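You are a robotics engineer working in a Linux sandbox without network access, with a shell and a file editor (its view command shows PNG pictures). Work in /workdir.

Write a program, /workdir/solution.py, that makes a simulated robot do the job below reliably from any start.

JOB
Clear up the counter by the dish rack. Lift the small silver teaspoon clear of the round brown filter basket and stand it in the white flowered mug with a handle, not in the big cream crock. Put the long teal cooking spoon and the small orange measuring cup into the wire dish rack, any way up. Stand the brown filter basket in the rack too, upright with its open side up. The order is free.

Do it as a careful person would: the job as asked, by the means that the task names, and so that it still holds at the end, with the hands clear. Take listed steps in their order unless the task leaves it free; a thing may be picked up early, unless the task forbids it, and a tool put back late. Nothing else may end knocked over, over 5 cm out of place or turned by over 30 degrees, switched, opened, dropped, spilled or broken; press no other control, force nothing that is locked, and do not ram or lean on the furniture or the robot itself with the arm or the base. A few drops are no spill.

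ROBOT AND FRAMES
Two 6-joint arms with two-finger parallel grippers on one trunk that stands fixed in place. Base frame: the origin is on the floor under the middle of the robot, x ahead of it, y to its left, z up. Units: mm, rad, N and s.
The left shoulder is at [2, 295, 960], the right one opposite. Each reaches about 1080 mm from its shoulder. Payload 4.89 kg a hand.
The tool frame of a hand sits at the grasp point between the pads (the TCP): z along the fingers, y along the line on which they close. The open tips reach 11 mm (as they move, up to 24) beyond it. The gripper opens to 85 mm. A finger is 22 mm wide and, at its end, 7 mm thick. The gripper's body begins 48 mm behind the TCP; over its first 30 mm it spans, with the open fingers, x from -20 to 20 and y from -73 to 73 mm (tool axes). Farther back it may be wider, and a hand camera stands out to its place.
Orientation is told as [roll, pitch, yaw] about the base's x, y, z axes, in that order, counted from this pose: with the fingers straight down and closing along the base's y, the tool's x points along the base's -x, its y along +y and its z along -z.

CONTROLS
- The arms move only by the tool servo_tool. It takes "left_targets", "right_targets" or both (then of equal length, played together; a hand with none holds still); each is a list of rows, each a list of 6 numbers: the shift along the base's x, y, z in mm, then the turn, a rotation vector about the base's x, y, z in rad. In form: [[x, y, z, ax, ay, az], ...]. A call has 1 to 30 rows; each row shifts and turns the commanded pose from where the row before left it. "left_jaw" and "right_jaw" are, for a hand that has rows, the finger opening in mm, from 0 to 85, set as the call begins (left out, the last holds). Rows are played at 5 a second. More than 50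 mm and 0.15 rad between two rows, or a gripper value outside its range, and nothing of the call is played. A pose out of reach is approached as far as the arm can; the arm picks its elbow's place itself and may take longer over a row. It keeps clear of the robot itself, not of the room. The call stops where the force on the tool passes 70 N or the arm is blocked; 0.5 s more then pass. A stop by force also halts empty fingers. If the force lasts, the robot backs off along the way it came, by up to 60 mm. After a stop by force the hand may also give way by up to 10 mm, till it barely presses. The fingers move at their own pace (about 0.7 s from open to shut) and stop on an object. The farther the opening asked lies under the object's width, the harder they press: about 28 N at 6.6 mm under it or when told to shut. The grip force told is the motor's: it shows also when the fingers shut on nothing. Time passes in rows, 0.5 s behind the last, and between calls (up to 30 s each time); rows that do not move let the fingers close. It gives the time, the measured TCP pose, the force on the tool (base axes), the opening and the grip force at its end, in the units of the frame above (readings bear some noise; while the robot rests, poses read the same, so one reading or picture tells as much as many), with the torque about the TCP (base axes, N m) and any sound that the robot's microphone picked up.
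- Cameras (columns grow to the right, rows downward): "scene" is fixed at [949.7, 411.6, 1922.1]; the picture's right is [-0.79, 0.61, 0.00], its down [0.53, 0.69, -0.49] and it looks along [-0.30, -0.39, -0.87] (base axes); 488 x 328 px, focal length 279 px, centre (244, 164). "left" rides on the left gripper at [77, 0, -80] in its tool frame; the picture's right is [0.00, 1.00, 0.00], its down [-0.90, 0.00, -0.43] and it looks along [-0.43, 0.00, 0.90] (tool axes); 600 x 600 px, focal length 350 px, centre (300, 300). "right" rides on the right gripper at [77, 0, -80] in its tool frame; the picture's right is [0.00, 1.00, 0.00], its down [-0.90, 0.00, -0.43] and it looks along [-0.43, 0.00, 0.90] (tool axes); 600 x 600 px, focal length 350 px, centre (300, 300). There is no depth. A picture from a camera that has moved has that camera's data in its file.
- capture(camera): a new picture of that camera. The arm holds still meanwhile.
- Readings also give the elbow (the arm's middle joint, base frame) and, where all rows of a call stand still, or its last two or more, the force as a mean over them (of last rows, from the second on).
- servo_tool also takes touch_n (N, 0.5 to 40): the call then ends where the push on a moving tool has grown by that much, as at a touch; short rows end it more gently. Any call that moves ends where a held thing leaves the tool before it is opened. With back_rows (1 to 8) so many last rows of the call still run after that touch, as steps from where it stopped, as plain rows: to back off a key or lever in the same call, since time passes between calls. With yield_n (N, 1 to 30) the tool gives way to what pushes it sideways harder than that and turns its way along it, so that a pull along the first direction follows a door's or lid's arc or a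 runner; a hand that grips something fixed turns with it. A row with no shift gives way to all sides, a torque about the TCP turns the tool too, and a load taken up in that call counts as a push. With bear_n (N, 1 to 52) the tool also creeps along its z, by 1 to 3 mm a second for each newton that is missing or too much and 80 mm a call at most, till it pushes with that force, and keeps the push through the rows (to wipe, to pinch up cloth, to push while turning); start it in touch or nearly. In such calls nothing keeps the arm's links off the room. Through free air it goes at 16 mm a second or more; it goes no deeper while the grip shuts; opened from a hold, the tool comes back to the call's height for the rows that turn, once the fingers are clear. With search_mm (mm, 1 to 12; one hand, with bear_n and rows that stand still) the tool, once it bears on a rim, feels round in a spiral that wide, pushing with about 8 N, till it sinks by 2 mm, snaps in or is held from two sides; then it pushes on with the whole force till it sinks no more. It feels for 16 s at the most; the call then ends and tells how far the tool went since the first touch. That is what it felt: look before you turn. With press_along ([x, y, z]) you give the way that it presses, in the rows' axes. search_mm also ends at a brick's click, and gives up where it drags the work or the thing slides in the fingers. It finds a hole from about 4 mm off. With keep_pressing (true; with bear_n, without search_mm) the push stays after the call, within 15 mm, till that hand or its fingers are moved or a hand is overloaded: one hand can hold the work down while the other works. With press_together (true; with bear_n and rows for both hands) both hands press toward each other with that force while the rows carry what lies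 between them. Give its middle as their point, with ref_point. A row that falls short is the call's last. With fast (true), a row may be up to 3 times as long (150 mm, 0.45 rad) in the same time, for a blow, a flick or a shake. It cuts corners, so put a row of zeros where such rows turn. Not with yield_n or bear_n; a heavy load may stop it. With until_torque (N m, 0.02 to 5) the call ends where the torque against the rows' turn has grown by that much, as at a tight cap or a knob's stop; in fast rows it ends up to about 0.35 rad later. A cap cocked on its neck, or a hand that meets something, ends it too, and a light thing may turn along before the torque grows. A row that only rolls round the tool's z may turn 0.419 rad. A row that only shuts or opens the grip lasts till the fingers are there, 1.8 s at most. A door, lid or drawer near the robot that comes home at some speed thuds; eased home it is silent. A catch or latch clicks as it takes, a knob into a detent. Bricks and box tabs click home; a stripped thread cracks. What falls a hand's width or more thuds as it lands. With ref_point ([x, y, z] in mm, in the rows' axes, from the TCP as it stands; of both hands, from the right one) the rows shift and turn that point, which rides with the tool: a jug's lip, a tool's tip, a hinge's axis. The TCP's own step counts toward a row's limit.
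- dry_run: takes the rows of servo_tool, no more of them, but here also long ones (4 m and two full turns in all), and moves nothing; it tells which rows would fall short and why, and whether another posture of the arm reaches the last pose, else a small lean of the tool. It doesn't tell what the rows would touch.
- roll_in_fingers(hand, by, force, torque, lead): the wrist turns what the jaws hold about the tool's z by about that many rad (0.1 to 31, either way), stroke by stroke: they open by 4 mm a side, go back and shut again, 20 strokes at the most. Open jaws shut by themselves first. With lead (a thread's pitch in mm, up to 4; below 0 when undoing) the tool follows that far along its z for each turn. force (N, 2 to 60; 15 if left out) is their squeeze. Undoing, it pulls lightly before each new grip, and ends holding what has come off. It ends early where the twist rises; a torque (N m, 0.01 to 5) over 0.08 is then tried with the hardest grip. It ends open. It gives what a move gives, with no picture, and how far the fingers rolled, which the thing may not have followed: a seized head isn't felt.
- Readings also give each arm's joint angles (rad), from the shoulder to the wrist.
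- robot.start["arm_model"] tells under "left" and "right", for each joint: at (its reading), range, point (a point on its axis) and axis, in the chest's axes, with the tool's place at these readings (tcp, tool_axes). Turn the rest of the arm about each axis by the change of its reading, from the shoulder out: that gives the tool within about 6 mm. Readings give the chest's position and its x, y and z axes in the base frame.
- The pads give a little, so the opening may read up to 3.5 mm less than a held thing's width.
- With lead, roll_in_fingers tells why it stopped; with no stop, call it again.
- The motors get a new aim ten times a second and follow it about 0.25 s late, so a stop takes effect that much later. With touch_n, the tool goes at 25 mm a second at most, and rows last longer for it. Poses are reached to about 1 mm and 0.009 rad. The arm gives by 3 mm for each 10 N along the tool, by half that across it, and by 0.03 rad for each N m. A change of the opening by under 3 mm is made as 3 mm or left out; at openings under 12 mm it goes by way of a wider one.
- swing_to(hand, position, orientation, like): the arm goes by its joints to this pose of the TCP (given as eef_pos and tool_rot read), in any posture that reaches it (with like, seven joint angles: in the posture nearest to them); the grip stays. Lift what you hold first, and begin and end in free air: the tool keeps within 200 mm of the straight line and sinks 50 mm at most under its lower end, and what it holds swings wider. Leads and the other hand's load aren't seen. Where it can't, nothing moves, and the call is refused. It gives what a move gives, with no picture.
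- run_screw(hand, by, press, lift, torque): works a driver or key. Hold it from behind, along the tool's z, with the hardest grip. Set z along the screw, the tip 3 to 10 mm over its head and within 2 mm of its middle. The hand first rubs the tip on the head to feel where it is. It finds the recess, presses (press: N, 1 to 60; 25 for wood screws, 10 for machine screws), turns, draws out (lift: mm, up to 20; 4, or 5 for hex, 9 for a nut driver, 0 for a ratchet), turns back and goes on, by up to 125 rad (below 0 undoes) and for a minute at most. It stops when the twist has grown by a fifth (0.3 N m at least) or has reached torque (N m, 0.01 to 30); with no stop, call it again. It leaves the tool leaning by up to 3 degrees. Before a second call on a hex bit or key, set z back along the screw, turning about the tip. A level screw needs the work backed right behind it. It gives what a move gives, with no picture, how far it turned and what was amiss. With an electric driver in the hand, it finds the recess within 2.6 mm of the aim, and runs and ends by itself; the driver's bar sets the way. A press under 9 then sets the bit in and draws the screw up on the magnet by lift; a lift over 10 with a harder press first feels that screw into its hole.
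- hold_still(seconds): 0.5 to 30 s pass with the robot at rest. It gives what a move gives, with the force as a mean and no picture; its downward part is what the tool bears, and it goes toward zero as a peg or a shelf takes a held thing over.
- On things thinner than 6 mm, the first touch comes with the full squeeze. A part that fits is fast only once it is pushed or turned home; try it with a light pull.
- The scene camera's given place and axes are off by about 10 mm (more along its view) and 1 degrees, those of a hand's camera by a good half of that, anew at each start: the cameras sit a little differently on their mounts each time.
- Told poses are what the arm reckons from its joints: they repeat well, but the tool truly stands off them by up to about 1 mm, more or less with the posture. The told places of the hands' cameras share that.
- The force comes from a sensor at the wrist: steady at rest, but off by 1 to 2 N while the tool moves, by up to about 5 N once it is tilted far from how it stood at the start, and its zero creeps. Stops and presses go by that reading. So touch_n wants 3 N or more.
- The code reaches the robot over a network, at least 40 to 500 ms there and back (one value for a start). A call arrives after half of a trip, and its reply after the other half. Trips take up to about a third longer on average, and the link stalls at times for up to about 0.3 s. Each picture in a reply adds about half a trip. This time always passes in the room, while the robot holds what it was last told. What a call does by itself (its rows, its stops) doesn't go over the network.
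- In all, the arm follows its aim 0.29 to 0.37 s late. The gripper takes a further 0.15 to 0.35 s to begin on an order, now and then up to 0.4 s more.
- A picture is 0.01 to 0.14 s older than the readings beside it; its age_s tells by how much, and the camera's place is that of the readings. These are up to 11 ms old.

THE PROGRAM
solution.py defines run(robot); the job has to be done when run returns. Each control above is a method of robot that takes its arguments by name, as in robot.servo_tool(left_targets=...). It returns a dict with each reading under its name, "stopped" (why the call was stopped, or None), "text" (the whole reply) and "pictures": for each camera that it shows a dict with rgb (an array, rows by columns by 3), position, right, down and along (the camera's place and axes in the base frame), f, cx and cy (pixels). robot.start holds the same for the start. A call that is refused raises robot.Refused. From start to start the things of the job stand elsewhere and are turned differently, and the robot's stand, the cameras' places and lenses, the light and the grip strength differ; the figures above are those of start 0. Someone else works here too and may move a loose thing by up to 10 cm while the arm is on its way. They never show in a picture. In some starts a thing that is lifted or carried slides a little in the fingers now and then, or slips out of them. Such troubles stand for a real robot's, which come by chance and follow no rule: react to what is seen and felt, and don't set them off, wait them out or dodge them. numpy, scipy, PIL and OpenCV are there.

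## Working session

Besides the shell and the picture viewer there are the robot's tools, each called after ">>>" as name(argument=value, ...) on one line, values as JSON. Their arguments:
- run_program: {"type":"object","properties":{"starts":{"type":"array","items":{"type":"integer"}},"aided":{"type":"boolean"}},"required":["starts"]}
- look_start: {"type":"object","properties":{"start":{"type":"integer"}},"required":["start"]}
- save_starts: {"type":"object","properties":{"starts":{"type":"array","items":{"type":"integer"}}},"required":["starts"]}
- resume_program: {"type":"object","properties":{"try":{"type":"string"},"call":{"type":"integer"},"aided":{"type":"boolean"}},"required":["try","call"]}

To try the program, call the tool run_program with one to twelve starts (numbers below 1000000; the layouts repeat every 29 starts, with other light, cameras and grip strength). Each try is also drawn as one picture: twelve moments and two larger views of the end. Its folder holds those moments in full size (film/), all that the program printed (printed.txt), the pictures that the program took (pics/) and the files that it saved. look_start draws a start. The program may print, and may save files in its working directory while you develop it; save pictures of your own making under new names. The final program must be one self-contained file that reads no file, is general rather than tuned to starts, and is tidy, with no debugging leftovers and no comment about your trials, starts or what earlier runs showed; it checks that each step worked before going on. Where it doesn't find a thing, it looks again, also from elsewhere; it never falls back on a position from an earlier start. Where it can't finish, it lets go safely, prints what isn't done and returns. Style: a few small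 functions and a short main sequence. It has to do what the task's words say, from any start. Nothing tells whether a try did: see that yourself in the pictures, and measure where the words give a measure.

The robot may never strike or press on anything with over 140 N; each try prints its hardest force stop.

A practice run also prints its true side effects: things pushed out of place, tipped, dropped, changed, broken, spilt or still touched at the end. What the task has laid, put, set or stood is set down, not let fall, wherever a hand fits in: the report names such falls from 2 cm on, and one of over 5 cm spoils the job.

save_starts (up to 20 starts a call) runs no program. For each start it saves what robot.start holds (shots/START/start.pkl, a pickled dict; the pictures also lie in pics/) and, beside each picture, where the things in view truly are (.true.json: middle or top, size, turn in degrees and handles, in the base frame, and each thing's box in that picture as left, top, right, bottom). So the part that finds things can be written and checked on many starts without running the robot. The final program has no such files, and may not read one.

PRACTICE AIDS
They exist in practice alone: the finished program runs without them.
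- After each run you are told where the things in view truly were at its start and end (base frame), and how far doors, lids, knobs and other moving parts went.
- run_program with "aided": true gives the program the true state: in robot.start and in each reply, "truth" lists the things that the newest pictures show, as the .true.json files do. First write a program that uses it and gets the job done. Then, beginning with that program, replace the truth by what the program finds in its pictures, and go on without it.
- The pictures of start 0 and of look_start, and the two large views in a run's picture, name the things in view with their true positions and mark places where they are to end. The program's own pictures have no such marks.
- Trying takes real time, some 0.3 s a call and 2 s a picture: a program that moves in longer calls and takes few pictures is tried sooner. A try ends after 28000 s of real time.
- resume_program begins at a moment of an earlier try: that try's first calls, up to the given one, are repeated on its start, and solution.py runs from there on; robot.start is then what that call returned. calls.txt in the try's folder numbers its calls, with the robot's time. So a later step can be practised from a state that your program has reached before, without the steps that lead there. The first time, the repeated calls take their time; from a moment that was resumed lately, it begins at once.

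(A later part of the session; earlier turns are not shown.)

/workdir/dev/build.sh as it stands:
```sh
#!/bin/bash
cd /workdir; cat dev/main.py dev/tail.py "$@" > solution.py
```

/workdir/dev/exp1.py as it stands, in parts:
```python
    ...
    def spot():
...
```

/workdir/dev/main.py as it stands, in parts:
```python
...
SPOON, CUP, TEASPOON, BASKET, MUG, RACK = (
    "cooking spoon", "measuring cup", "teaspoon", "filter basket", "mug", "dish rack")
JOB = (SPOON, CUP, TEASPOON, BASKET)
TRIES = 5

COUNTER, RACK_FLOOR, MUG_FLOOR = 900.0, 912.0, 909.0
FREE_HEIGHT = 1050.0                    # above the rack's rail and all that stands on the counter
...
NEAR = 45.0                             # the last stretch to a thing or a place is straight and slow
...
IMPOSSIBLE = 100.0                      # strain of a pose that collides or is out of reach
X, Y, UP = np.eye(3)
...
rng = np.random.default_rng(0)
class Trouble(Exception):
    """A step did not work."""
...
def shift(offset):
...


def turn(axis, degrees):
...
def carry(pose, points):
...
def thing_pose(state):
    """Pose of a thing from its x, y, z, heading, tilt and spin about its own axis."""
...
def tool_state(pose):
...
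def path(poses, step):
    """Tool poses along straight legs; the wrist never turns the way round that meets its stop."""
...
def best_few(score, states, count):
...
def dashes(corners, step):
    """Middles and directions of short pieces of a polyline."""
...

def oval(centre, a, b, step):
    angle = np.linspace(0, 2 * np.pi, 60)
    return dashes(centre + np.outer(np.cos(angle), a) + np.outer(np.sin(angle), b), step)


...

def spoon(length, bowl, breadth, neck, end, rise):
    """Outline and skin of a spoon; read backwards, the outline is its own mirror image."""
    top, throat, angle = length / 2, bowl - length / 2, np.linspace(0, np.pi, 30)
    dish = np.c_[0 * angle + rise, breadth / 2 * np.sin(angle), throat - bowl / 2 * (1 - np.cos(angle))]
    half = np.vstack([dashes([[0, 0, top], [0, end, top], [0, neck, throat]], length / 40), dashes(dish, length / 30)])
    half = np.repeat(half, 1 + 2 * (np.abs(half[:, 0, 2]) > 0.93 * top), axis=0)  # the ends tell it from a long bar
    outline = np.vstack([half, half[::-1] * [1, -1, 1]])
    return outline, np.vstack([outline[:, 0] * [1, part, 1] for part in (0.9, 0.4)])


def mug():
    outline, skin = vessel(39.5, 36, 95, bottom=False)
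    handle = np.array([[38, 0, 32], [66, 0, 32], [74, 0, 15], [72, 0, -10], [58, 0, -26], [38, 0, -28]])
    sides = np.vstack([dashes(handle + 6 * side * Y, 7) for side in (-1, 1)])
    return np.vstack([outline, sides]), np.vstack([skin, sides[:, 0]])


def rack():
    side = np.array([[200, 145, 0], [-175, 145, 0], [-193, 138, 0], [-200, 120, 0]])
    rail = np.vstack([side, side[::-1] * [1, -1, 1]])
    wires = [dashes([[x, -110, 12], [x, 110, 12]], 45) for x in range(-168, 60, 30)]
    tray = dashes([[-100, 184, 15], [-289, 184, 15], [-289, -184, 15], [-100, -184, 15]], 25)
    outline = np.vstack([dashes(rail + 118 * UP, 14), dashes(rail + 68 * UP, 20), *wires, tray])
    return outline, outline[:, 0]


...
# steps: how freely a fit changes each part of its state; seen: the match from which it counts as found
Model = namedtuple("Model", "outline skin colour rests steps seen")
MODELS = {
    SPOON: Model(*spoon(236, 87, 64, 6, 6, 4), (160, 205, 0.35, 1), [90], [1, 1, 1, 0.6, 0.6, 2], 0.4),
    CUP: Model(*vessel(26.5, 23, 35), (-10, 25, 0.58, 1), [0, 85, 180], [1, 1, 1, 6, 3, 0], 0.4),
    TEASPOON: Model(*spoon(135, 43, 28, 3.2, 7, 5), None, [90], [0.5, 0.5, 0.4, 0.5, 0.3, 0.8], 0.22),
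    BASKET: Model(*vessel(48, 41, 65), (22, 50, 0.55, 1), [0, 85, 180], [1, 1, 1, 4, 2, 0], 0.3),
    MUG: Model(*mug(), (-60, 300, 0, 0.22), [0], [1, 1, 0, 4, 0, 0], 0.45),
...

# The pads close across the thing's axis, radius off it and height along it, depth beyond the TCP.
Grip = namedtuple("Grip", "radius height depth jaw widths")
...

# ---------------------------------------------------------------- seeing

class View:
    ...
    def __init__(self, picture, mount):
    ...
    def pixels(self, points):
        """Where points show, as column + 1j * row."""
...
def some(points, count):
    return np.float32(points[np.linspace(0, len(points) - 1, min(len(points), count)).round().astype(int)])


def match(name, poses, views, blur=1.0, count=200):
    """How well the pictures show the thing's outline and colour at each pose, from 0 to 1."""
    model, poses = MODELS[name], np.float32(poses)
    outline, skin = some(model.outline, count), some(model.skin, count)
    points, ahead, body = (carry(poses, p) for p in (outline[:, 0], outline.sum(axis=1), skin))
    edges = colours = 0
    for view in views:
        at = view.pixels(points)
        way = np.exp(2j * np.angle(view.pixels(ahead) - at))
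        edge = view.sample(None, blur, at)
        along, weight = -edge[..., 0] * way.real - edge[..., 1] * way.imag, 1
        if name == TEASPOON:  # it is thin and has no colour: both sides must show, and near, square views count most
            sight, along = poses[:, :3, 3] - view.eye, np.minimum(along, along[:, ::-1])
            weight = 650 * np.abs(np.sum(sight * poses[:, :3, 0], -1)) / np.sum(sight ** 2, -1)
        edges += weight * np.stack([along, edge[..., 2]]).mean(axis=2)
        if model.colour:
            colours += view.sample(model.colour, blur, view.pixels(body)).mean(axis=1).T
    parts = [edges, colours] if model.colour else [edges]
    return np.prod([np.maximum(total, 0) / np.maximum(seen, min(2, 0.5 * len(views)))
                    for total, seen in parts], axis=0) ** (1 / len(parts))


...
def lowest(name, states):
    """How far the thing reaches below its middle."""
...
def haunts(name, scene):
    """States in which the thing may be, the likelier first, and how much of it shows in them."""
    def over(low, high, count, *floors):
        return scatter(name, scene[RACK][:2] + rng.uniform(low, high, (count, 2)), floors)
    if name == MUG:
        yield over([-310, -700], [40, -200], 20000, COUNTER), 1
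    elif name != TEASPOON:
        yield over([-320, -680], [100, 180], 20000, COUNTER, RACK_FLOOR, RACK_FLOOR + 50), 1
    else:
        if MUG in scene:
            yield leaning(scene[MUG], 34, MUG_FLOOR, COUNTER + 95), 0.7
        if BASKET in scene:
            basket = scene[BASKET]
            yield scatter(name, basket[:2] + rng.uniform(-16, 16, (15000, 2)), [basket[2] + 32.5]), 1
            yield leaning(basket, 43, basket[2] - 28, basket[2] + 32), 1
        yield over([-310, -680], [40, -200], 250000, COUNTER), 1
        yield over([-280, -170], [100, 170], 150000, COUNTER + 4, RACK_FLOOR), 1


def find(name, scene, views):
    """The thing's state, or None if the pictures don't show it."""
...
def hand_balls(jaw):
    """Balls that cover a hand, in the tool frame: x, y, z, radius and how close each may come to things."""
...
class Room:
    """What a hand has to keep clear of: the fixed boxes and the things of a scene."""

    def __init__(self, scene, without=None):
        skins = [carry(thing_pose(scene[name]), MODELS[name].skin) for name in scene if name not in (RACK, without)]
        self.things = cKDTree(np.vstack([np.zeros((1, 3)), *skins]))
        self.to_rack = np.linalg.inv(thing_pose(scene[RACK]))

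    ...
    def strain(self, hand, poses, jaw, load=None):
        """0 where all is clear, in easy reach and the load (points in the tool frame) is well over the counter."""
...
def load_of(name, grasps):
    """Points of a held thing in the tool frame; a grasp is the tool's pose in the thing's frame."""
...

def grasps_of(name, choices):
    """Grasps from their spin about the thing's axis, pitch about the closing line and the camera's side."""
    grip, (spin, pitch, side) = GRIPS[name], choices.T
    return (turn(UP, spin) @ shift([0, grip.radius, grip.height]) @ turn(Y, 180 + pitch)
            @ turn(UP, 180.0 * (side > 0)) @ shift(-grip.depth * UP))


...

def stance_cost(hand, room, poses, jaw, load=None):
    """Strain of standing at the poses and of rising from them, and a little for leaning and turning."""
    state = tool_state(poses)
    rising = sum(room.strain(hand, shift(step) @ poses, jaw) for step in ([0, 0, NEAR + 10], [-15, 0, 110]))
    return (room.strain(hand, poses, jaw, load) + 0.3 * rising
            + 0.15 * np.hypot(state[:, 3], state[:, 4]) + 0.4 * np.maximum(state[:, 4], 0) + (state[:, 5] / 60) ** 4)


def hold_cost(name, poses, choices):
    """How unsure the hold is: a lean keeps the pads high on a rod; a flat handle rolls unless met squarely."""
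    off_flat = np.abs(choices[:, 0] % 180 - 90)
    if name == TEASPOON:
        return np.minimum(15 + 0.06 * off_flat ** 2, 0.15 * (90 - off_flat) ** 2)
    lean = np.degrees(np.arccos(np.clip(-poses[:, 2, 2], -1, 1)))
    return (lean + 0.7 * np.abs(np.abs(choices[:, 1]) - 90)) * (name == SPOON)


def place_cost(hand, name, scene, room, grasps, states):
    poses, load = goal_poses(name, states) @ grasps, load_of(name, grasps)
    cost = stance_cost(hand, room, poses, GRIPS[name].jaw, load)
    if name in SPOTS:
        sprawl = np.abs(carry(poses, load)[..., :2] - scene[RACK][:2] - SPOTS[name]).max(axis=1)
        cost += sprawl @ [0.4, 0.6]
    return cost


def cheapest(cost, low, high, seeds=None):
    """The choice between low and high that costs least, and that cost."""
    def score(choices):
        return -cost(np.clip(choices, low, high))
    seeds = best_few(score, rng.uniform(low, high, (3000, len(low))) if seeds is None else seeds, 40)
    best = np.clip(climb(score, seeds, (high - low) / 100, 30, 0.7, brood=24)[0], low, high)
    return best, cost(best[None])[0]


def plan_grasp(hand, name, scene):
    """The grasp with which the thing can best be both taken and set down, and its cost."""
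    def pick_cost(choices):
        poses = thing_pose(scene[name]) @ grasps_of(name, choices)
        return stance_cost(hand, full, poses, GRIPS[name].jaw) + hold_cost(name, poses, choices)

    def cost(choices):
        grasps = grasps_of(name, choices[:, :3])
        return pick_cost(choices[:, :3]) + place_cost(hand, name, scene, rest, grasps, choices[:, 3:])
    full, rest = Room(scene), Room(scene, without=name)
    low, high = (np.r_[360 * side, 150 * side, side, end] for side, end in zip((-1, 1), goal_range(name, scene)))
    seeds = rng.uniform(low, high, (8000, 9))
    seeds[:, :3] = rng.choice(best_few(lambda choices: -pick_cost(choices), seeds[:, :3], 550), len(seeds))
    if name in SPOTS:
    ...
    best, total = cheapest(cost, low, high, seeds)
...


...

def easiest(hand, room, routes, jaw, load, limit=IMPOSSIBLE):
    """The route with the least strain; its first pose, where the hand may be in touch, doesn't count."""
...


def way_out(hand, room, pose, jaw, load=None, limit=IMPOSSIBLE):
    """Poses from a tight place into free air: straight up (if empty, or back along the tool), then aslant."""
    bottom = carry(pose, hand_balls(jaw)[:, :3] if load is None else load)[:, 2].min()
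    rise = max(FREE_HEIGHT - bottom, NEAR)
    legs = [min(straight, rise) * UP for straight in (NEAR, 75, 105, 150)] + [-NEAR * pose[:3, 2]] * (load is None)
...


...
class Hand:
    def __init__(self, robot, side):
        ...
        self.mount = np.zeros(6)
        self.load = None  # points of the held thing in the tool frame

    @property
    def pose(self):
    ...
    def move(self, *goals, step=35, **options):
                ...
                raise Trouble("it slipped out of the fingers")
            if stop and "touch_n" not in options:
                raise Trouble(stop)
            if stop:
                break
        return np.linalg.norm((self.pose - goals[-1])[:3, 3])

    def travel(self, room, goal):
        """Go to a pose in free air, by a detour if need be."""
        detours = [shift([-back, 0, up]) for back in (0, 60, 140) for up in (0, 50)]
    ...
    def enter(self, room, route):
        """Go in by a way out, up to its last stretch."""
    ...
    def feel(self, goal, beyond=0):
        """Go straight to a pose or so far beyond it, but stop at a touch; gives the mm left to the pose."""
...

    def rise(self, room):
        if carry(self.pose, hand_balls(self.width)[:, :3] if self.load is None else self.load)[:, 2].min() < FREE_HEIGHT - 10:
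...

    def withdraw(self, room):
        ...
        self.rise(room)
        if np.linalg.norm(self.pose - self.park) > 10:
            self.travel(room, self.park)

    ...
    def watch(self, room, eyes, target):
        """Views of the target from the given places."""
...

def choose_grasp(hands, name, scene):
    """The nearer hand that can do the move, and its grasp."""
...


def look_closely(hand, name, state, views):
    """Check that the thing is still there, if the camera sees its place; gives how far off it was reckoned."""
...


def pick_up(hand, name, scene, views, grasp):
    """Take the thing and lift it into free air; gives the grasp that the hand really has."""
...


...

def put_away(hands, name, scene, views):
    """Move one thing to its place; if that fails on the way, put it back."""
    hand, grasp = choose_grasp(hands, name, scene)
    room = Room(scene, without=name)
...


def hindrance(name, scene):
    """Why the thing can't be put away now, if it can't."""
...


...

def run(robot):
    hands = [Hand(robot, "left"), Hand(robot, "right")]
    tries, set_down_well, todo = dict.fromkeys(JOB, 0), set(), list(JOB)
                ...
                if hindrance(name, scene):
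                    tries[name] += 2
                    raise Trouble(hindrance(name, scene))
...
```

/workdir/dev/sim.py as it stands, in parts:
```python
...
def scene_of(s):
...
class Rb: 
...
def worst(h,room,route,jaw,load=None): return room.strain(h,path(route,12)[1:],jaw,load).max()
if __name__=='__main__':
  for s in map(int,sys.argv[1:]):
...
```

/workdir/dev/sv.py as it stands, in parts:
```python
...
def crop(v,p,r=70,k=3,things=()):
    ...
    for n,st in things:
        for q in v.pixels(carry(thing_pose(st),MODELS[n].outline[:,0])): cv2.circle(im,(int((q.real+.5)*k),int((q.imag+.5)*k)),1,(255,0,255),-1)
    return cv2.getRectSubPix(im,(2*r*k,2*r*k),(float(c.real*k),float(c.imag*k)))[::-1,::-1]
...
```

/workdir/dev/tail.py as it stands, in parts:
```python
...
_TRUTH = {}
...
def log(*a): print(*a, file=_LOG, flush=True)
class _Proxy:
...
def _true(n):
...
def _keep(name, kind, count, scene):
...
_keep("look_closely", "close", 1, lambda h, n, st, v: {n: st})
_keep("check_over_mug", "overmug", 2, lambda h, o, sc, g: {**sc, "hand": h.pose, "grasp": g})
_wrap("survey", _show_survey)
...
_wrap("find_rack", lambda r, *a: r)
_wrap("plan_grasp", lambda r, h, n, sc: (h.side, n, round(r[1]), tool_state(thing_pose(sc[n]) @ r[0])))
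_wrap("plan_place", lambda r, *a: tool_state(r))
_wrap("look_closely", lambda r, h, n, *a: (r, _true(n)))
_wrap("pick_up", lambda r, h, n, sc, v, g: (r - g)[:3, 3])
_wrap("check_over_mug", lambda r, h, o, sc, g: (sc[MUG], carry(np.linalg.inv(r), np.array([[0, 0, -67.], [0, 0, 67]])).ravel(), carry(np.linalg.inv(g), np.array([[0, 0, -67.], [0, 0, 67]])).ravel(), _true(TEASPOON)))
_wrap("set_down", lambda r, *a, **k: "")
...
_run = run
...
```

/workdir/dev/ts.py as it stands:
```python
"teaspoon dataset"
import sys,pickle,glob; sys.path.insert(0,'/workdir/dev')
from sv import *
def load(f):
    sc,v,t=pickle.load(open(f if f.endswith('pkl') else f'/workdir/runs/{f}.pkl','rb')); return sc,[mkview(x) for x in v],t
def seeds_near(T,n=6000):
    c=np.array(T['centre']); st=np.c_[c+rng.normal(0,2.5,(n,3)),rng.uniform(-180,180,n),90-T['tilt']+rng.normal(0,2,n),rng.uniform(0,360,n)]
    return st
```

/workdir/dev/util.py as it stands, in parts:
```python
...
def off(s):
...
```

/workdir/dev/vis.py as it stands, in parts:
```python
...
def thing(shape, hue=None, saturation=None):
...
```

View /tmp/a.png

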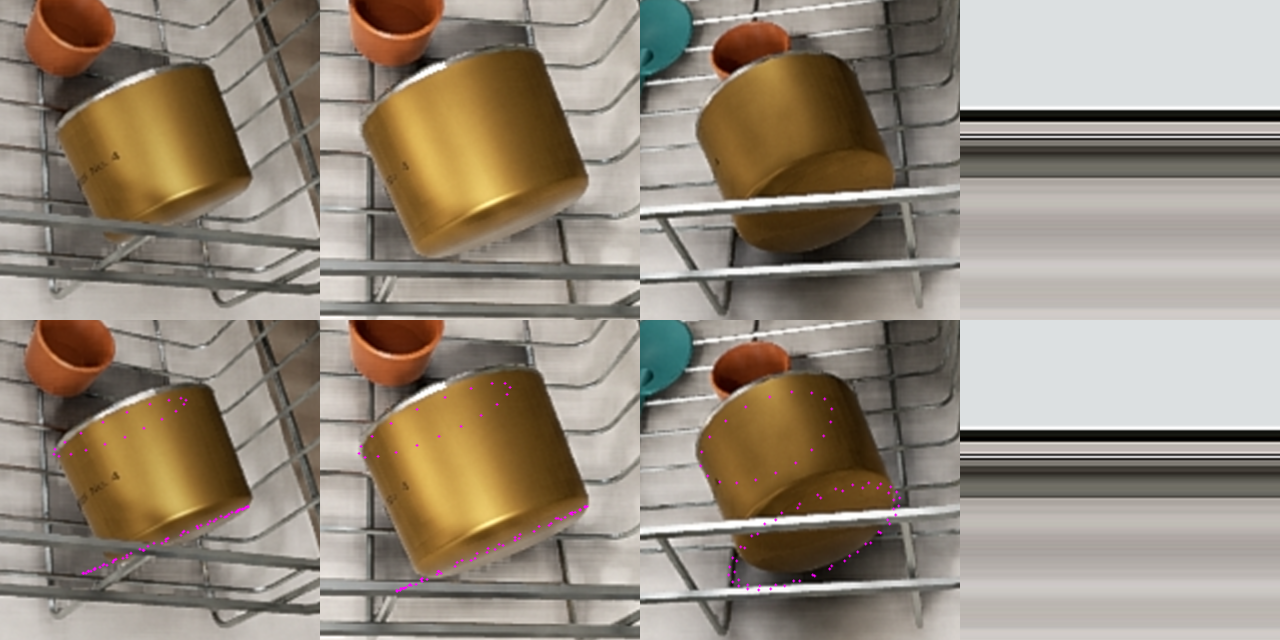

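```bash
cd /workdir && python3 - <<'E'
s=open('dev/main.py').read()
def rep(a,b,new):
    global s
    i=s.index(a); j=s.index(b,i) if b else len(s); s=s[:i]+new+s[j:]
def sub(a,b):
    global s
    assert s.count(a)==1,(a,s.count(a)); s=s.replace(a,b)
rep("def oval(","def spoon(",'''def arc(radius, z, step, start=-180, end=180):
    angle = np.radians(np.linspace(start, end, 60))
    return dashes(np.c_[radius * np.cos(angle), radius * np.sin(angle), np.full(60, z)], step)


def shell(top, foot, height):
    """Points on the wall of a round, open thing."""
    parts = np.linspace(0, 1, int(height / 4))
    return np.vstack([arc(foot + (top - foot) * part - 1, (part - 0.5) * height, 4) for part in parts])[:, 0]


def vessel(top, foot, height):
    """Outlines of a round, open thing as seen from +x, from above and from below; and its skin."""
    z, step = height / 2, top / 6
    sides = [dashes([[top / 9, side * top, z], [foot / 9, side * foot, -z]], step) for side in (-0.99, 0.99)]
    above = [*sides, arc(top, z, step), arc(top - 3, z, 2 * step), arc(foot, -z, step, -80, 80)]
    below = [*sides, arc(top, z, step, -100, 100), arc(foot, -z, step)]
    floor = [arc(radius, -z, 4)[:, 0] for radius in np.arange(2, foot - 2, 4)]
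    return [np.vstack(above), np.vstack(below)], np.vstack([*floor, shell(top, foot, height)])


''')
sub("    return outline, np.vstack([outline[:, 0] * [1, part, 1] for part in (0.9, 0.4)])","    return [outline], np.vstack([outline[:, 0] * [1, part, 1] for part in (0.9, 0.4)])")
rep("def mug():","def rack():",'''def mug():
    handle = np.array([[38, 0, 32], [66, 0, 32], [74, 0, 15], [72, 0, -10], [58, 0, -26], [38, 0, -28]])
    sides = np.vstack([dashes(handle + 6 * side * Y, 7) for side in (-1, 1)])
    outline = np.vstack([arc(39.5, 47.5, 8), arc(36.5, 47.5, 10), arc(36, -47.5, 12), sides])
    return [outline], np.vstack([shell(39.5, 36, 95), sides[:, 0]])


''')
sub("    return outline, outline[:, 0]\n","    return [outline], outline[:, 0]\n")
sub('"Model", "outline skin','"Model", "outlines skin')
rep("# The pads close across","# ---------------------------------------------------------------- seeing",'''# The pads meet the thing at place, depth beyond the TCP. They close across its axis or, twisted, along it.
# jaw: the opening to come with; widths: between which a good hold reads
Grip = namedtuple("Grip", "place twist depth jaw widths")
GRIPS = {
    SPOON: [Grip([0, 0, -10], 0, 11, 21, (8, 17))],
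    CUP: [Grip([0, 0, 0], 0, 13, 76, (40, 58))],
    TEASPOON: [Grip([0, 0, 63], 0, 12, 26, (9, 17))],
    BASKET: [Grip([0, 45.5, 32.5], 0, 0, 30, (1, 14)), Grip([0, 30, 0], -90, 8, 85, (56, 70))],
}
SPOTS = {SPOON: [-50, 80], CUP: [-30, -10], BASKET: [-120, -60]}  # in the rack, leaving room for each other

# A thing may be set down in any state within leeway of middle (whose z is the floor), best near spot.
# It is carried there above the given height. A move aside, to be gripped better from there, is not final.
Goal = namedtuple("Goal", "middle leeway spot height final")
Move = namedtuple("Move", "hand name grip goal")


''')
sub("np.linspace(0, len(points) - 1, min(len(points), count))","np.linspace(0, len(points) - 1, count)")
rep("def match(","        at = view.pixels(points)",'''def outline_from(eye, name, poses, count):
    """Points of the thing's outline as it shows to an eye, and points a little further along it."""
    outline, *below = (some(outline, count) for outline in MODELS[name].outlines)
    if below:
        x, y, z = np.einsum("ni,nij->jn", eye - poses[:, :3, 3], poses[:, :3, :3])
        poses = poses @ np.float32(turn(UP, np.degrees(np.arctan2(y, x))))
        outline = np.where(z[:, None, None, None] > 0, outline, below[0])
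    return carry(poses, outline[..., 0, :]), carry(poses, outline.sum(axis=-2))


def match(name, poses, views, blur=1.0, count=120):
    """How well the pictures show the thing's outline and colour at each pose, from 0 to 1."""
    model, poses = MODELS[name], np.float32(poses)
    body = carry(poses, some(model.skin, count))
    edges = colours = 0
    for view in views:
        points, ahead = outline_from(view.eye, name, poses, count)
''')
sub('''        yield over([-280, -170], [100, 170], 150000, COUNTER + 4, RACK_FLOOR), 1\n''','')
sub('''    def __init__(self, scene, without=None):
''','''    def __init__(self, scene, without=None, height=FREE_HEIGHT):
        self.height = height
''')
rep("def grasps_of(","def stance_cost(",'''def grasps_of(grip, choices):
    """Grasps from their spin about the thing's axis, pitch about the closing line and the camera's side."""
    spin, pitch, side = choices.T
    return (turn(UP, spin) @ shift(grip.place) @ turn(X, float(grip.twist)) @ turn(Y, 180 + pitch)
            @ turn(UP, 180.0 * (side > 0)) @ shift(-grip.depth * UP))


def goals(name, scene):
    """Where the thing may go next, the best first."""
    pose, rack = thing_pose(scene[name]), scene[RACK][:2]
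    tilt = min(MODELS[name].rests, key=lambda rest: abs(np.cos(np.radians(rest)) - pose[2, 2]))
    spin, (x, y) = 180 * (pose[2, 0] > 0), pose[:2, 3] - rack
    if name == TEASPOON:
        yield Goal([*scene[MUG][:2], MUG_FLOOR, 0, 14, 0], [15, 15, 0, 180, 12, 180], None, FREE_HEIGHT, True)
        return
    if name == SPOON and x < -205 and abs(y) < 170:
        # The rack's wall allows only a shallow grip here: first draw the handle out over the tray's rim.
        yield Goal([*rack + [-245, -220], COUNTER + 36, 0, tilt, spin], [5, 5, 0, 180, 0, 0], None, COUNTER, False)
    yield Goal([*rack + [-45, 0], RACK_FLOOR, 0, 0 if name == BASKET else tilt, spin], [125, 100, 0, 180, 0, 0],
               rack + SPOTS[name], FREE_HEIGHT, True)
    if name == BASKET and tilt:
        aside = rack + [-200, -330]
        yield Goal([*aside, COUNTER, 0, 0, 0], [50, 80, 0, 180, 0, 0], None, FREE_HEIGHT, False)
        yield Goal([*aside, COUNTER, 180, tilt, 0], [50, 80, 0, 95, 0, 180], None, FREE_HEIGHT, False)


def goal_range(goal):
    return np.subtract(goal.middle, goal.leeway), np.add(goal.middle, goal.leeway)


def goal_poses(name, states):
    return shift(lowest(name, states)[:, None] * UP) @ thing_pose(states)


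''')
rep("def hold_cost(","def cheapest(",'''def hold_cost(name, poses, choices):
    """How unsure the hold is: a lean keeps the pads high on a rod; a flat handle rolls unless met squarely."""
    if name == TEASPOON:
        return 0.15 * (90 - np.abs(choices[:, 0] % 180 - 90)) ** 2
    lean = np.degrees(np.arccos(np.clip(-poses[:, 2, 2], -1, 1)))
    return (lean + 0.7 * np.abs(np.abs(choices[:, 1]) - 90)) * (name == SPOON)


def place_cost(move, room, grasps, states):
    poses, load = goal_poses(move.name, states) @ grasps, load_of(move.name, grasps)
    cost = stance_cost(move.hand, room, poses, move.grip.jaw, load)
    if move.goal.spot is not None:
        cost += np.abs(carry(poses, load)[..., :2] - move.goal.spot).max(axis=1) @ [0.4, 0.6]
    return cost


''')
rep("def plan_grasp(","def easiest(",'''def plan_grasp(move, scene):
    """The grasp with which the thing can best be both taken and set down, and its cost."""
    def pick_cost(choices):
        poses = thing_pose(scene[move.name]) @ grasps_of(move.grip, choices)
        return stance_cost(move.hand, full, poses, move.grip.jaw) + hold_cost(move.name, poses, choices)

    def cost(choices):
        return pick_cost(choices[:, :3]) + place_cost(move, rest, grasps_of(move.grip, choices[:, :3]), choices[:, 3:])
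    full, rest = Room(scene), Room(scene, without=move.name)
    low, high = (np.r_[360 * side, 150 * side, side, end] for side, end in zip((-1, 1), goal_range(move.goal)))
    seeds = rng.uniform(low, high, (8000, 9))
    seeds[:, :3] = rng.choice(best_few(lambda choices: -pick_cost(choices), seeds[:, :3], 550), len(seeds))
    if move.goal.spot is not None:
        seeds[::2, 3:5] = move.goal.spot + rng.normal(0, 15, (len(seeds) // 2, 2))
    best, total = cheapest(cost, low, high, seeds)
    return grasps_of(move.grip, best[None, :3])[0], total


def plan_move(hands, name, scene):
    """The first move that can be done, by the nearer hand if it can, and its grasp."""
    on_left = scene[name][1] > scene[RACK][1] - (300 if name == SPOON else 170)
    for goal, grip, hand in itertools.product(goals(name, scene), GRIPS[name], hands if on_left else hands[::-1]):
        move = Move(hand, name, grip, goal)
        grasp, cost = plan_grasp(move, scene)
        if cost < (1 if goal.spot is None else 1.6) * IMPOSSIBLE:
            return move, grasp
    raise Trouble("no hand can get at it")


def plan_place(move, room, grasp):
    """The tool pose at which the held thing rests at its goal."""
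    best, cost = cheapest(lambda states: place_cost(move, room, grasp, states), *goal_range(move.goal))
    if cost > 2 * IMPOSSIBLE:
        raise Trouble("there is no room to set it down")
    return goal_poses(move.name, best[None])[0] @ grasp


''')
sub("    rise = max(FREE_HEIGHT - bottom, NEAR)","    rise = max(room.height - bottom, NEAR)")
sub('''        self.load = None  # points of the held thing in the tool frame
''','''        self.load = None  # points of the held thing in the tool frame
        self.trail = []   # poses passed since it was taken
''')
sub('''            if stop and "touch_n" not in options:
                raise Trouble(stop)
            if stop:
                break
''','''            if stop:
                break
        self.trail += list(poses[:np.linalg.norm(poses - self.pose, axis=(1, 2)).argmin()])
        if stop and "touch_n" not in options:
            raise Trouble(stop)
''')
rep("    def rise(self, room):","        if np.linalg.norm(self.pose - self.park)",'''    def let_go(self, jaw):
        self.load = None
        self.grip(jaw)

    def withdraw(self, room):
        """Leave whatever is near and go back in front of the robot."""
        if carry(self.pose, hand_balls(self.width)[:, :3])[:, 2].min() < FREE_HEIGHT - 10:
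            self.move(*way_out(self, room, self.pose, self.width, limit=np.inf)[1:], step=20)
''')
rep("def choose_grasp(","def look_closely(","")
rep("def pick_up(","def hindrance(",'''def pick_up(move, scene, views, grasp):
    """Take the thing and lift it into free air; gives the grasp that the hand really has."""
    hand, name, grip, goal = move
    route = way_out(hand, Room(scene), thing_pose(scene[name]) @ grasp, grip.jaw)
    lift = way_out(hand, Room(scene, name, goal.height), route[0], grip.widths[1], load_of(name, grasp))
    hand.grip(grip.jaw)
    hand.enter(Room(scene), route)
    nudge = shift(look_closely(hand, name, scene[name], views) + UP)
    short = hand.feel(nudge @ route[0])
    if short < 16:
        hand.move(shift(-min(short, 2) * UP) @ hand.pose)  # bear lightly on what the thing lies on
        hand.grip(0)
    if not grip.widths[0] < hand.width < grip.widths[1]:
        hand.let_go(grip.jaw)
        hand.move(*route[1:], step=20)
        raise Trouble("the fingers did not get hold of it")
    grasp = np.linalg.inv(nudge @ thing_pose(scene[name])) @ hand.pose
    hand.load, hand.trail = load_of(name, grasp), []
    hand.move(*lift[1:], step=15)
    return grasp


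def check_over_mug(move, other, scene, grasp):
    """With the other hand's camera, see where the mug is now and how the teaspoon sits in the fingers."""
    tool, pinch = move.hand.pose, shift(move.grip.depth * UP)
    target = ((tool @ np.linalg.inv(grasp))[:3, 3] + scene[MUG][:3]) / 2 + 20 * UP
    eyes = target + np.array([[-290, 260, 150], [-210, 400, 200]]) * [1, other.sign, 1]
    views = other.watch(Room(scene, without=TEASPOON), eyes, target)
    mug = find(MUG, scene, views)
    if mug is None:
        raise Trouble("the mug is no longer where it was")
    if np.linalg.norm((mug - scene[MUG])[:2]) > 8:
        scene[MUG] = mug
    slides = shift(rng.normal(0, 2.5, (20000, 3))) @ turn(Y, rng.normal(0, 15, 20000))
    grasps = grasp @ pinch @ slides @ np.linalg.inv(pinch)
    scores = match(TEASPOON, tool @ np.linalg.inv(grasps), views)
    return grasps[scores.argmax()] if scores.max() > 0.7 * MODELS[TEASPOON].seen else grasp


def set_down(move, room, place):
    """Lower the held thing until it rests at about that pose of the tool, and let go."""
    hand, jaw = move.hand, move.grip.jaw
    route = way_out(hand, room, place, jaw, hand.load)
    hand.enter(room, route)
    if hand.feel(place, beyond=40) > 25:
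        raise Trouble("something is in the way")
    hand.let_go(jaw)
    hand.move(*route[1:], step=20)


def put_back(hand, jaw):
    """Carry the held thing back the way it came, and let go where it rests."""
    hand.move(*hand.trail[:0:-1], shift(10 * UP) @ hand.trail[0], step=6, touch_n=12)
    hand.feel(shift((COUNTER - hand.pose[2, 3]) * UP) @ hand.pose)
    hand.let_go(jaw)


def put_away(hands, name, scene, views):
    """Move one thing, or put it back if that fails on the way; gives whether it is now at its place."""
    move, grasp = plan_move(hands, name, scene)
    hand, room = move.hand, Room(scene, name, move.goal.height)
    try:
        grasp = pick_up(move, scene, views, grasp)
        if name == TEASPOON:
            hand.travel(room, way_out(hand, room, plan_place(move, room, grasp), move.grip.jaw, hand.load)[-1])
            grasp = check_over_mug(move, hands[hand is hands[0]], scene, grasp)
            move, room = move._replace(goal=next(goals(name, scene))), Room(scene, name)
            hand.load = load_of(name, grasp)
        set_down(move, room, plan_place(move, room, grasp))
    finally:
        if hand.load is not None:
            put_back(hand, move.grip.jaw)
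    return move.goal.final


''')
sub('''                put_away(hands, name, scene, views)
                set_down_well.add(name)
''','''                if put_away(hands, name, scene, views):
                    set_down_well.add(name)
''')
sub("JOB = (SPOON, CUP, TEASPOON, BASKET)\nTRIES = 5","JOB = (CUP, SPOON, TEASPOON, BASKET)\nTRIES = 8")
sub("tries[name] += 2","tries[name] += 3")
open('dev/main.py','w').write(s)
E
sed -i 's/MODELS\[n\].outline\[:,0\]/outline_from(v.eye,n,np.float32(thing_pose(st[None])),100)[0][0]/; s/v.pixels(carry(thing_pose(st),\(outline_from.*\[0\]\[0\]\)))/v.pixels(\1)/' dev/sv.py && grep -n outline dev/sv.py
cat > dev/ev.py <<'E'
"find() against the truth on saved surveys"
import sys,os,time; sys.path.insert(0,'/workdir/dev')
from ts import *
for f in sys.argv[1:]:
    sc,v,t=load(f); row=''; t0=time.time()
    for n in (MUG,BASKET,CUP,SPOON):
        if n[:2] not in os.environ.get('N','mu fi me co'): continue
        st=find(n,sc,v)
        if st is None: row+=f' | {n[:3]} None'; continue
        T=t.get(n); a=thing_pose(st)[:3,2]
        row+=f" | {n[:3]} {match(n,thing_pose(st[None]),v)[0]:.2f} {(st[:3]-T['centre']).round() if T and n!=MUG else (st-sc[n])[:2].round()}"+(f" t{np.degrees(np.arccos(a[2])):.0f}/{T and T['tilt']} h{np.degrees(np.arctan2(a[1],a[0])):.0f}" if n!=MUG and a[2]<.99 else '')
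    print(f.replace('runs/','').replace('.pkl',''),row,round(time.time()-t0))
E
python3 -W ignore dev/ev.py 013_start10/survey10 013_start10/survey11 013_start16/survey11 013_start0/survey01 013_start0/survey14  > /tmp/a.txt & python3 -W ignore dev/ev.py 013_start11/survey01 013_start11/survey18 013_start9/survey13 013_start2/survey17 013_start0/survey03 >/tmp/b.txt; wait; cat /tmp/a.txt /tmp/b.txt
```

```text
14:        for q in v.pixels(outline_from(v.eye,n,np.float32(thing_pose(st[None])),100)[0][0]): cv2.circle(im,(int((q.real+.5)*k),int((q.imag+.5)*k)),1,(255,0,255),-1)
013_start10/survey10  | mug 0.66 [ 0. -0.] | fil 0.55 [ 4.  1. -1.] t82/85 h22 | mea 0.55 [1. 0. 1.] | coo 0.50 [ 4.  1. -4.] t89/10 h175 18
013_start10/survey11  | mug 0.66 [ 0. -0.] | fil 0.56 [ 4.  1. -2.] t82/85 h22 | mea 0.54 [1. 0. 1.] | coo 0.50 [ 4.  0. -2.] t89/10 h175 18
013_start16/survey11  | mug 0.63 [0. 0.] | fil 0.33 [ 515. -268.  890.] t130/85 h-180 | mea 0.64 [-1. -3.  0.] | coo 0.59 [ 1. -3. -2.] t89/10 h177 18
013_start0/survey01  | mug 0.63 [0. 0.] | fil 0.51 [ 0. -5. -2.] | mea 0.73 [ 2. -3. -1.] | coo 0.67 [-2. -2.  0.] t90/0 h93 18
013_start0/survey14  | mug 0.61 [ 0. -0.] | fil 0.48 [-0. -3. -1.] | mea 0.50 [-1. -3.  0.] | coo 0.55 [-1. -3.  1.] t89/10 h173 18
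013_start11/survey01  | mug 0.66 [ 1. -0.] | fil 0.52 [2. 1. 2.] | mea 0.73 [1. 1. 2.] | coo 0.65 [2. 1. 0.] t92/0 h93 17
013_start11/survey18  | mug 0.64 [1. 0.] | fil 0.54 [1. 1. 2.] | mea None | coo 0.51 [ 8. -0. -1.] t88/10 h178 18
013_start9/survey13  | mug 0.54 [1. 1.] | fil 0.50 [ 0. -3.  1.] | mea 0.50 [-0. -2.  2.] | coo 0.51 [ 7. -3. -2.] t87/10 h179 18
013_start2/survey17  | mug 0.74 [ 0. -0.] | fil 0.51 [-0. -0.  0.] | mea 0.47 [-1. -0.  2.] | coo 0.52 [ 3. -0. -1.] t88/10 h174 17
013_start0/survey03  | mug 0.62 [ 0. -0.] | fil 0.51 [ 0. -5. -2.] | mea 0.74 [ 1. -4.  0.] | coo 0.55 [-2. -3.  1.] t89/10 h138 18
```

```bash
cd /workdir && sed -i 's/\[1, 1, 1, 4, 2, 0\], 0.3)/[1, 1, 1, 4, 2, 0], 0.38)/' dev/main.py && python3 - <<'E'
s=open('dev/sim.py').read()
s=s[:s.index("if __name__")]+'''def step(H,n,sc,o):
    t=time.time(); m,g=plan_move(H,n,sc); h=m.hand; j=m.grip.jaw; P=thing_pose(sc[n])@g; full,rest=Room(sc),Room(sc,n,m.goal.height); G=plan_place(m,rest,g); L=load_of(n,g)
    print('  ',n[:8],h.side[0],'FINAL' if m.goal.final else 'aside',j,tool_state(P)-o,tool_state(G)-o,np.array([full.strain(h,P,j),rest.strain(h,G,j,L)]),end=' ')
    r1=way_out(h,full,P,j); r2=way_out(h,rest,P,m.grip.widths[1],L); r3=way_out(h,rest,G,j,L)
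    print(np.array([worst(h,full,r1,j),worst(h,rest,r2,m.grip.widths[1],L),worst(h,rest,r3,j,L),min(worst(h,rest,[r2[-1],d@r2[-1],d@r3[-1],r3[-1]],j,L) for d in [shift([-b,0,u]) for b in (0,60,140) for u in (0,50)])]),round(time.time()-t))
    Q=G@np.linalg.inv(g); sc[n]=np.r_[Q[:3,3],Rotation.from_matrix(Q[:3,:3]).as_euler('ZYZ',degrees=True)]
    if n==SPOON and not m.goal.final: sc[n][2]=916
    return m.goal.final
if __name__=='__main__':
  for s in map(int,sys.argv[1:]):
    sc=scene_of(s); rb=Rb(s); H=[Hand(rb,'left'),Hand(rb,'right')]; o=np.r_[util.off(s),0,0,0]
    print(s,o[:2])
    for n in [n for n in JOB if n[:2] in os.environ.get('N','co me te fi')]:
        try:
            for k in range(3):
                if step(H,n,sc,o): break
        except Trouble as e: print('TROUBLE',n,e)
'''
open('dev/sim.py','w').write(s)
s=open('dev/tail.py').read()
s=s.replace('''_keep("check_over_mug", "overmug", 2, lambda h, o, sc, g: {**sc, "hand": h.pose, "grasp": g})''','''_keep("check_over_mug", "overmug", 2, lambda m, o, sc, g: {**sc, "hand": m.hand.pose, "grasp": g})''')
s=s.replace('''lambda r, h, n, sc: (h.side, n, round(r[1]), tool_state(thing_pose(sc[n]) @ r[0])))''','''lambda r, m, sc: (m.hand.side, m.name, m.goal.final, m.grip.jaw, round(r[1]), tool_state(thing_pose(sc[m.name]) @ r[0])))''')
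s=s.replace("lambda r, h, n, sc, v, g: (r - g)","lambda r, m, sc, v, g: (r - g)")
s=s.replace('''(sc[MUG], carry(np.linalg.inv(r), np.array([[0, 0, -67.], [0, 0, 67]])).ravel(), carry(np.linalg.inv(g), np.array([[0, 0, -67.], [0, 0, 67]])).ravel(), _true(TEASPOON))''','''(np.linalg.inv(r)[:3, 3], np.linalg.inv(g)[:3, 3], carry(np.linalg.inv(h.hand.pose), np.array([_TRUTH.get(TEASPOON, {}).get("centre", [0, 0, 0])]))[0])''')
s=s.replace("blur=1.0, count=200","blur=1.0, count=120")
s=s.replace("def run(robot):\n    _run(_Proxy(robot))","_HOOK = None\ndef run(robot):\n    p = _Proxy(robot); p.hook = _HOOK; _run(p)")
open('dev/tail.py','w').write(s)
E
cat > /tmp/lying.py <<'E'
import sys; sys.path.insert(0,'/workdir/dev')
from sim import *
r=np.random.default_rng(int(sys.argv[1]))
for k in range(5):
    s=int(r.integers(29)); sc=scene_of(s); rb=Rb(s); H=[Hand(rb,'left'),Hand(rb,'right')]; o=np.r_[util.off(s),0,0,0]
    sc[CUP][:3]=o[:3]+[912,123,930]; sc[SPOON]=o+[895,215,919,178,90,180]; del sc[TEASPOON]
    inrack=k<4
    sc[BASKET]=o+[r.uniform(800,840),r.uniform(45,110) if inrack else r.uniform(-250,-110),956 if inrack else 944,r.uniform(-180,180),84,180]
    print(s,o[:2],sc[BASKET]-o)
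    try:
        for k in range(4):
            if step(H,BASKET,sc,o): break
    except Trouble as e: print('TROUBLE',e)
E
N="co me" python3 -W ignore dev/sim.py 0 9 2 16 11 > /tmp/a.txt & timeout 550 python3 -W ignore -u /tmp/lying.py 1 > /tmp/b.txt; wait; cat /tmp/a.txt /tmp/b.txt
```

```text
0 [0. 0.]
   measurin r FINAL 76 [ 652. -186.  928.   -8.  -32.  -14.] [909. 120. 940.  18. -28.  33.] [0. 0.] [ 0. 26.  0. 26.] 10
   cooking  l aside 21 [692.  87. 921.   1. -18. -87.] [704. -99. 946.  14. -11. -37.] [0. 0.] [ 0.  9.  2. 66.] 12
   cooking  l FINAL 21 [706. -96. 927.  -0.  -2. -37.] [904. 203. 923.   1.  -2.   7.] [0. 0.] [ 0. 16. 51. 51.] 9
9 [ 50. -50.]
   measurin r FINAL 76 [ 661. -223.  928.    8.  -37.   12.] [908. 121. 940.  20. -32.  33.] [0. 0.] [ 0. 15.  0. 15.] 10
   cooking  l aside 21 [692.  87. 921.   1. -18. -87.] [699. -90. 946.   8. -16. -63.] [0. 0.] [ 0.  9.  0. 38.] 11
   cooking  l FINAL 21 [700. -87. 927. -11. -11. -64.] [899. 208. 923.   5. -15.  -1.] [0. 0.] [ 0. 19. 39. 39.] 9
2 [ 0. 50.]
   measurin r FINAL 76 [ 713. -169.  928.    0.  -39.    0.] [901. 121. 940.  21. -33.  33.] [0. 0.] [ 0.  0. 11.  0.] 11
   cooking  l aside 21 [692.  87. 921.   1. -18. -87.] [712. -83. 946.  18.  -0.  -0.] [0. 0.] [ 0.  9.  1. 66.] 11
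   cooking  l FINAL 21 [712. -80. 927.  -0.  -0.  -0.] [905. 202. 923.   0.  -0.   7.] [0. 0.] [ 0.  3. 15. 15.] 8
16 [-50. -50.]
   measurin r FINAL 76 [ 647. -171.  930.   -4.  -17.  -14.] [912. 122. 942.  10. -15.  33.] [0. 0.] [ 0. 38.  0. 38.] 10
   cooking  l aside 21 [692.  87. 921.   1. -18. -87.] [704. -91. 946.  14. -11. -37.] [0. 0.] [ 0.  9.  2. 66.] 12
   cooking  l FINAL 21 [706. -88. 927.   0.   0. -37.] [905. 202. 923.  -0.   0.   7.] [0. 0.] [ 0. 19.  0.  0.] 7
11 [50.  0.]
   measurin r FINAL 76 [ 788. -259.  927.   -6.  -43.   -8.] [900. 119. 939.  25. -36.  35.] [0. 0.] [0. 0. 3. 3.] 10
   cooking  l aside 21 [692.  87. 921.   1. -18. -87.] [704. -89. 946.  14. -12. -41.] [0. 0.] [ 0.  9.  0. 66.] 11
   cooking  l FINAL 21 [704. -85. 927.  -6.  -8. -41.] [894. 204. 923.   1. -10.   7.] [0. 0.] [ 0. 19. 43. 43.] 8
13 [  0. -50.] [838.  54. 956. 162.  84. 180.]
   filter b l FINAL 30 [800.  32. 990. -45. -18.  -3.] [870.  78. 977. -57.  -5.  95.] [3. 1.] [11.  3.  1.  1.] 12
14 [ 0. 50.] [812.  73. 956. 118.  84. 180.]
   filter b l FINAL 30 [778.  86. 998. -54.  27. 140.] [861. 101. 977. -46. -32. -55.] [0. 0.] [ 9. 10.  0.  0.] 11
7 [0. 0.] [822.  47. 956.  91.  84. 180.]
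   filter b l FINAL 30 [865.  79. 971. -52. -10. -97.] [788. 103. 977. -25.  20.  52.] [0. 0.] [18. 27. 55. 55.] 13
11 [50.  0.] [822.  66. 956. 104.  84. 180.]
   filter b l FINAL 30 [853. 105. 980. -51. -29.  87.] [819.  52. 977.  -5. -29.  -9.] [0. 0.] TROUBLE there is no free way
3 [0. 0.] [ 818. -231.  944.  -35.   84.  180.]
   filter b r aside 85 [ 800. -255.  952.   -3.   -5.   55.] [ 738. -181.  952.   -5.   -0.    0.] [0. 0.] [ 0. 71.  0.  0.] 103
   filter b r FINAL 30 [ 808. -212.  969.   28.  -26.  -80.] [893. 108. 977.  33. -50.  33.] [ 1. 38.] [45.  0. 62.  0.] 8
```

```bash
cd /workdir && cat > dev/ed.py <<'E'
s=open('/workdir/dev/main.py').read()
def rep(a,b,new):
    global s
    i=s.index(a); j=s.index(b,i) if b else len(s); s=s[:i]+new+s[j:]
def sub(a,b):
    global s
    assert s.count(a)==1,(a,s.count(a)); s=s.replace(a,b)
def done(): open('/workdir/dev/main.py','w').write(s)
E
python3 - <<'E'
import sys; sys.path.insert(0,'dev')
from ed import *
sub('''        yield Goal([*rack + [-245, -220], COUNTER + 36, 0, tilt, spin], [5, 5, 0, 180, 0, 0], None, COUNTER, False)
''','''        heading = 90 * np.sign(pose[1, 2])
        yield Goal([*rack + [-245, -220], COUNTER + 36, heading, tilt, spin], [3, 3, 0, 3, 0, 0], None, COUNTER, False)
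''')
rep("def plan_grasp(","def plan_place(",'''def plan_grasp(move, scene):
    """The grasp with which the thing can best be both taken and set down, and its cost."""
    def pick_cost(choices):
        poses = thing_pose(scene[name]) @ grasps_of(grip, choices)
        coming = sum(full.strain(hand, poses @ shift(-back * UP), grip.jaw) for back in (0, 25))
        return stance_cost(hand, rest, poses, grip.jaw) + 0.6 * coming + hold_cost(name, poses, choices)

    def cost(choices):
        return pick_cost(choices[:, :3]) + place_cost(move, rest, grasps_of(grip, choices[:, :3]), choices[:, 3:])
    hand, name, grip, goal = move
    full, rest = Room(scene), Room(scene, name, goal.height)
    low, high = (np.r_[360 * side, 150 * side, side, end] for side, end in zip((-1, 1), goal_range(goal)))
    seeds = rng.uniform(low, high, (6000, 9))
    seeds[:, :3] = rng.choice(best_few(lambda choices: -pick_cost(choices), seeds[:, :3], 400), len(seeds))
    if goal.spot is not None:
        seeds[::2, 3:5] = goal.spot + rng.normal(0, 15, (len(seeds) // 2, 2))
    best, total = cheapest(cost, low, high, seeds)
    grasp = grasps_of(grip, best[None, :3])[0]
    start, end = thing_pose(scene[name]) @ grasp, goal_poses(name, best[None, 3:])[0] @ grasp
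    try:
        for room, pose, load in (full, start, None), (rest, start, load_of(name, grasp)), (rest, end, None):
            way_out(hand, room, pose, grip.jaw, load)
    except Trouble:
        total = np.inf
    return grasp, total


def plan_move(hands, name, scene):
    """The first move that is easy, by the nearer hand if it can, or else the least hard one; and its grasp."""
    on_left, hard = scene[name][1] > scene[RACK][1] - (300 if name == SPOON else 170), []
    for goal, grip, hand in itertools.product(goals(name, scene), GRIPS[name], hands if on_left else hands[::-1]):
        move = Move(hand, name, grip, goal)
        grasp, cost = plan_grasp(move, scene)
        if cost < (70 if goal.spot is None else 115):
            return move, grasp
        hard.append((cost, move, grasp))
    cost, move, grasp = min(hard, key=lambda plan: plan[0])
    if cost > 2 * IMPOSSIBLE:
        raise Trouble("no hand can get at it")
    return move, grasp


''')
done()
E
N="co te fi" python3 -W ignore dev/sim.py 0 9 16 11 > /tmp/a.txt & timeout 570 python3 -W ignore -u /tmp/lying.py 1 > /tmp/b.txt; wait; cat /tmp/a.txt /tmp/b.txt
```

```text
0 [0. 0.]
   cooking  l aside 21 [692.  87. 921.   1. -18. -87.] [695. -97. 946.   1. -18. -87.] [ 0. 34.] [ 0.  9.  1. 10.] 9
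   cooking  l FINAL 21 [698. -97. 927.  -0.  -0.  93.] [885. 202. 923.   0.   0.  -7.] [0. 0.] [ 0. 48.  0.  0.] 9
   teaspoon r FINAL 26 [858. -77. 978.  -7.  -9.  89.] [ 827. -385. 1036.  -22.  -62.  -18.] [0. 0.] [ 0. 12.  0.  0.] 13
   filter b r FINAL 30 [ 830. -106.  965.   11.  -13.   42.] [806. 116. 977.   7. -15.  26.] [0. 0.] [ 0.  0. 14.  0.] 11
9 [ 50. -50.]
   cooking  l aside 21 [692.  87. 921.   1. -18. -87.] [700. -92. 946.   1. -18. -87.] [ 0. 13.] [ 0.  9.  0. 12.] 10
   cooking  l FINAL 21 [703. -90. 927. -12.  -1. -87.] [892. 204. 923.   1. -12.   7.] [0. 0.] [ 0. 19. 40. 40.] 9
   teaspoon r FINAL 26 [857. -78. 978.  -2. -13.  90.] [ 863. -376. 1035.   -0.  -71.    4.] [0. 0.] [ 0. 12.  8.  0.] 13
   filter b r FINAL 30 [ 835. -102.  965.   11.  -16.   33.] [808. 116. 977.   8. -18.  24.] [0. 0.] [ 0.  0. 16.  0.] 9
16 [-50. -50.]
   cooking  l aside 21 [692.  87. 921.   1. -18. -87.] [700. -94. 946.   1. -18. -87.] [ 0. 35.] [ 0.  9.  2. 12.] 8
   cooking  l FINAL 21 [704. -94. 927.   0.   0. -87.] [905. 202. 923.  -0.   0.   7.] [0. 0.] [ 0. 44.  0.  0.] 8
   teaspoon r FINAL 26 [859. -75. 978. -16.  -7.  89.] [ 699. -361. 1037.    2.  -55.    5.] [0. 2.] [ 0. 12.  2. 32.] 13
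   filter b r FINAL 30 [ 830. -106.  965.    7.   -8.   41.] [806. 116. 977.   5. -10.  27.] [0. 0.] [0. 0. 0. 0.] 8
11 [50.  0.]
   cooking  l aside 21 [692.  87. 921.   1. -18. -87.] [700. -94. 946.   1. -18. -87.] [0. 0.] [ 0.  9.  0. 12.] 9
   cooking  l FINAL 21 [703. -92. 927. -10.  -1. -87.] [896. 204. 923.   1. -10.   7.] [0. 0.] [ 0. 19. 43. 43.] 8
   teaspoon r FINAL 26 [857. -78. 978.  -1. -16.  90.] [ 751. -404. 1035.   17.  -69.   18.] [0. 0.] [ 0. 12.  0.  3.] 13
   filter b r FINAL 30 [846. -97. 965.   9. -30.  17.] [821. 119. 977.   4. -31.   8.] [0. 0.] [ 0.  0. 14.  0.] 10
13 [  0. -50.] [838.  54. 956. 162.  84. 180.]
   filter b l FINAL 30 [800.  32. 990. -45. -17.  -3.] [870.  78. 977. -57.  -5.  95.] [1. 3.] [14.  3.  3.  3.] 13
14 [ 0. 50.] [812.  73. 956. 118.  84. 180.]
   filter b l FINAL 30 [837. 123. 954. -24.  -7. -60.] [785.  97. 977. -52.  30.  60.] [0. 0.] [29. 10. 15. 15.] 13
7 [0. 0.] [822.  47. 956.  91.  84. 180.]
   filter b l FINAL 30 [867.  80. 959. -51.  -1. -89.] [788. 101. 977. -26.  20.  53.] [0. 0.] [22. 27. 43.  0.] 14
11 [50.  0.] [822.  66. 956. 104.  84. 180.]
   filter b l FINAL 30 [856. 106. 975. -51. -25.  91.] [819.  46. 977. -10. -27. -19.] [0. 2.] [67.  0.  1.  0.] 12
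3 [0. 0.] [ 818. -231.  944.  -35.   84.  180.]
   filter b r aside 85 [ 800. -255.  952.   -3.   -5.   55.] [ 695. -120.  952.   -5.   -0.    0.] [0. 0.] [ 0. 71.  0.  0.] 113
   filter b r FINAL 30 [ 760. -150.  976.   53.  -26.  -67.] [826. 121. 977.  -1. -35.  -1.] [0. 0.] [ 1.  0.  0. 19.] 10
```

```bash
cd /workdir && cat > dev/inject.py <<'E'

# ---- dev only: open the jaws once on the way, to practise the recovery
import os
_DROP, _NOW, _R = set(DROPS), [None], []
_put_away = put_away
def put_away(hands, name, *a):
    _NOW[0] = name
    if not _R: _R.append(np.random.default_rng(int(hands[0].robot.start["pictures"]["left"]["rgb"].sum())))
    return _put_away(hands, name, *a)
_travel = Hand.travel
def _t(self, room, goal):
    if self.load is not None and _NOW[0] in _DROP and room.height > COUNTER:
        _DROP.discard(_NOW[0]); poses = path([self.pose, goal], 10); k = _R[0].integers(len(poses)); w = self.width
        self.move(poses[k]); self.let_go(min(85, w + 14)); self.grip(0); log("INJECTED", _NOW[0], k, len(poses))
        raise Trouble("injected drop")
    return _travel(self, room, goal)
Hand.travel = _t
E
echo 'DROPS=[TEASPOON,BASKET,CUP]' > /tmp/d.py; dev/build.sh /tmp/d.py dev/inject.py; python3 -c "import solution"
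```

```text
(no output)
```

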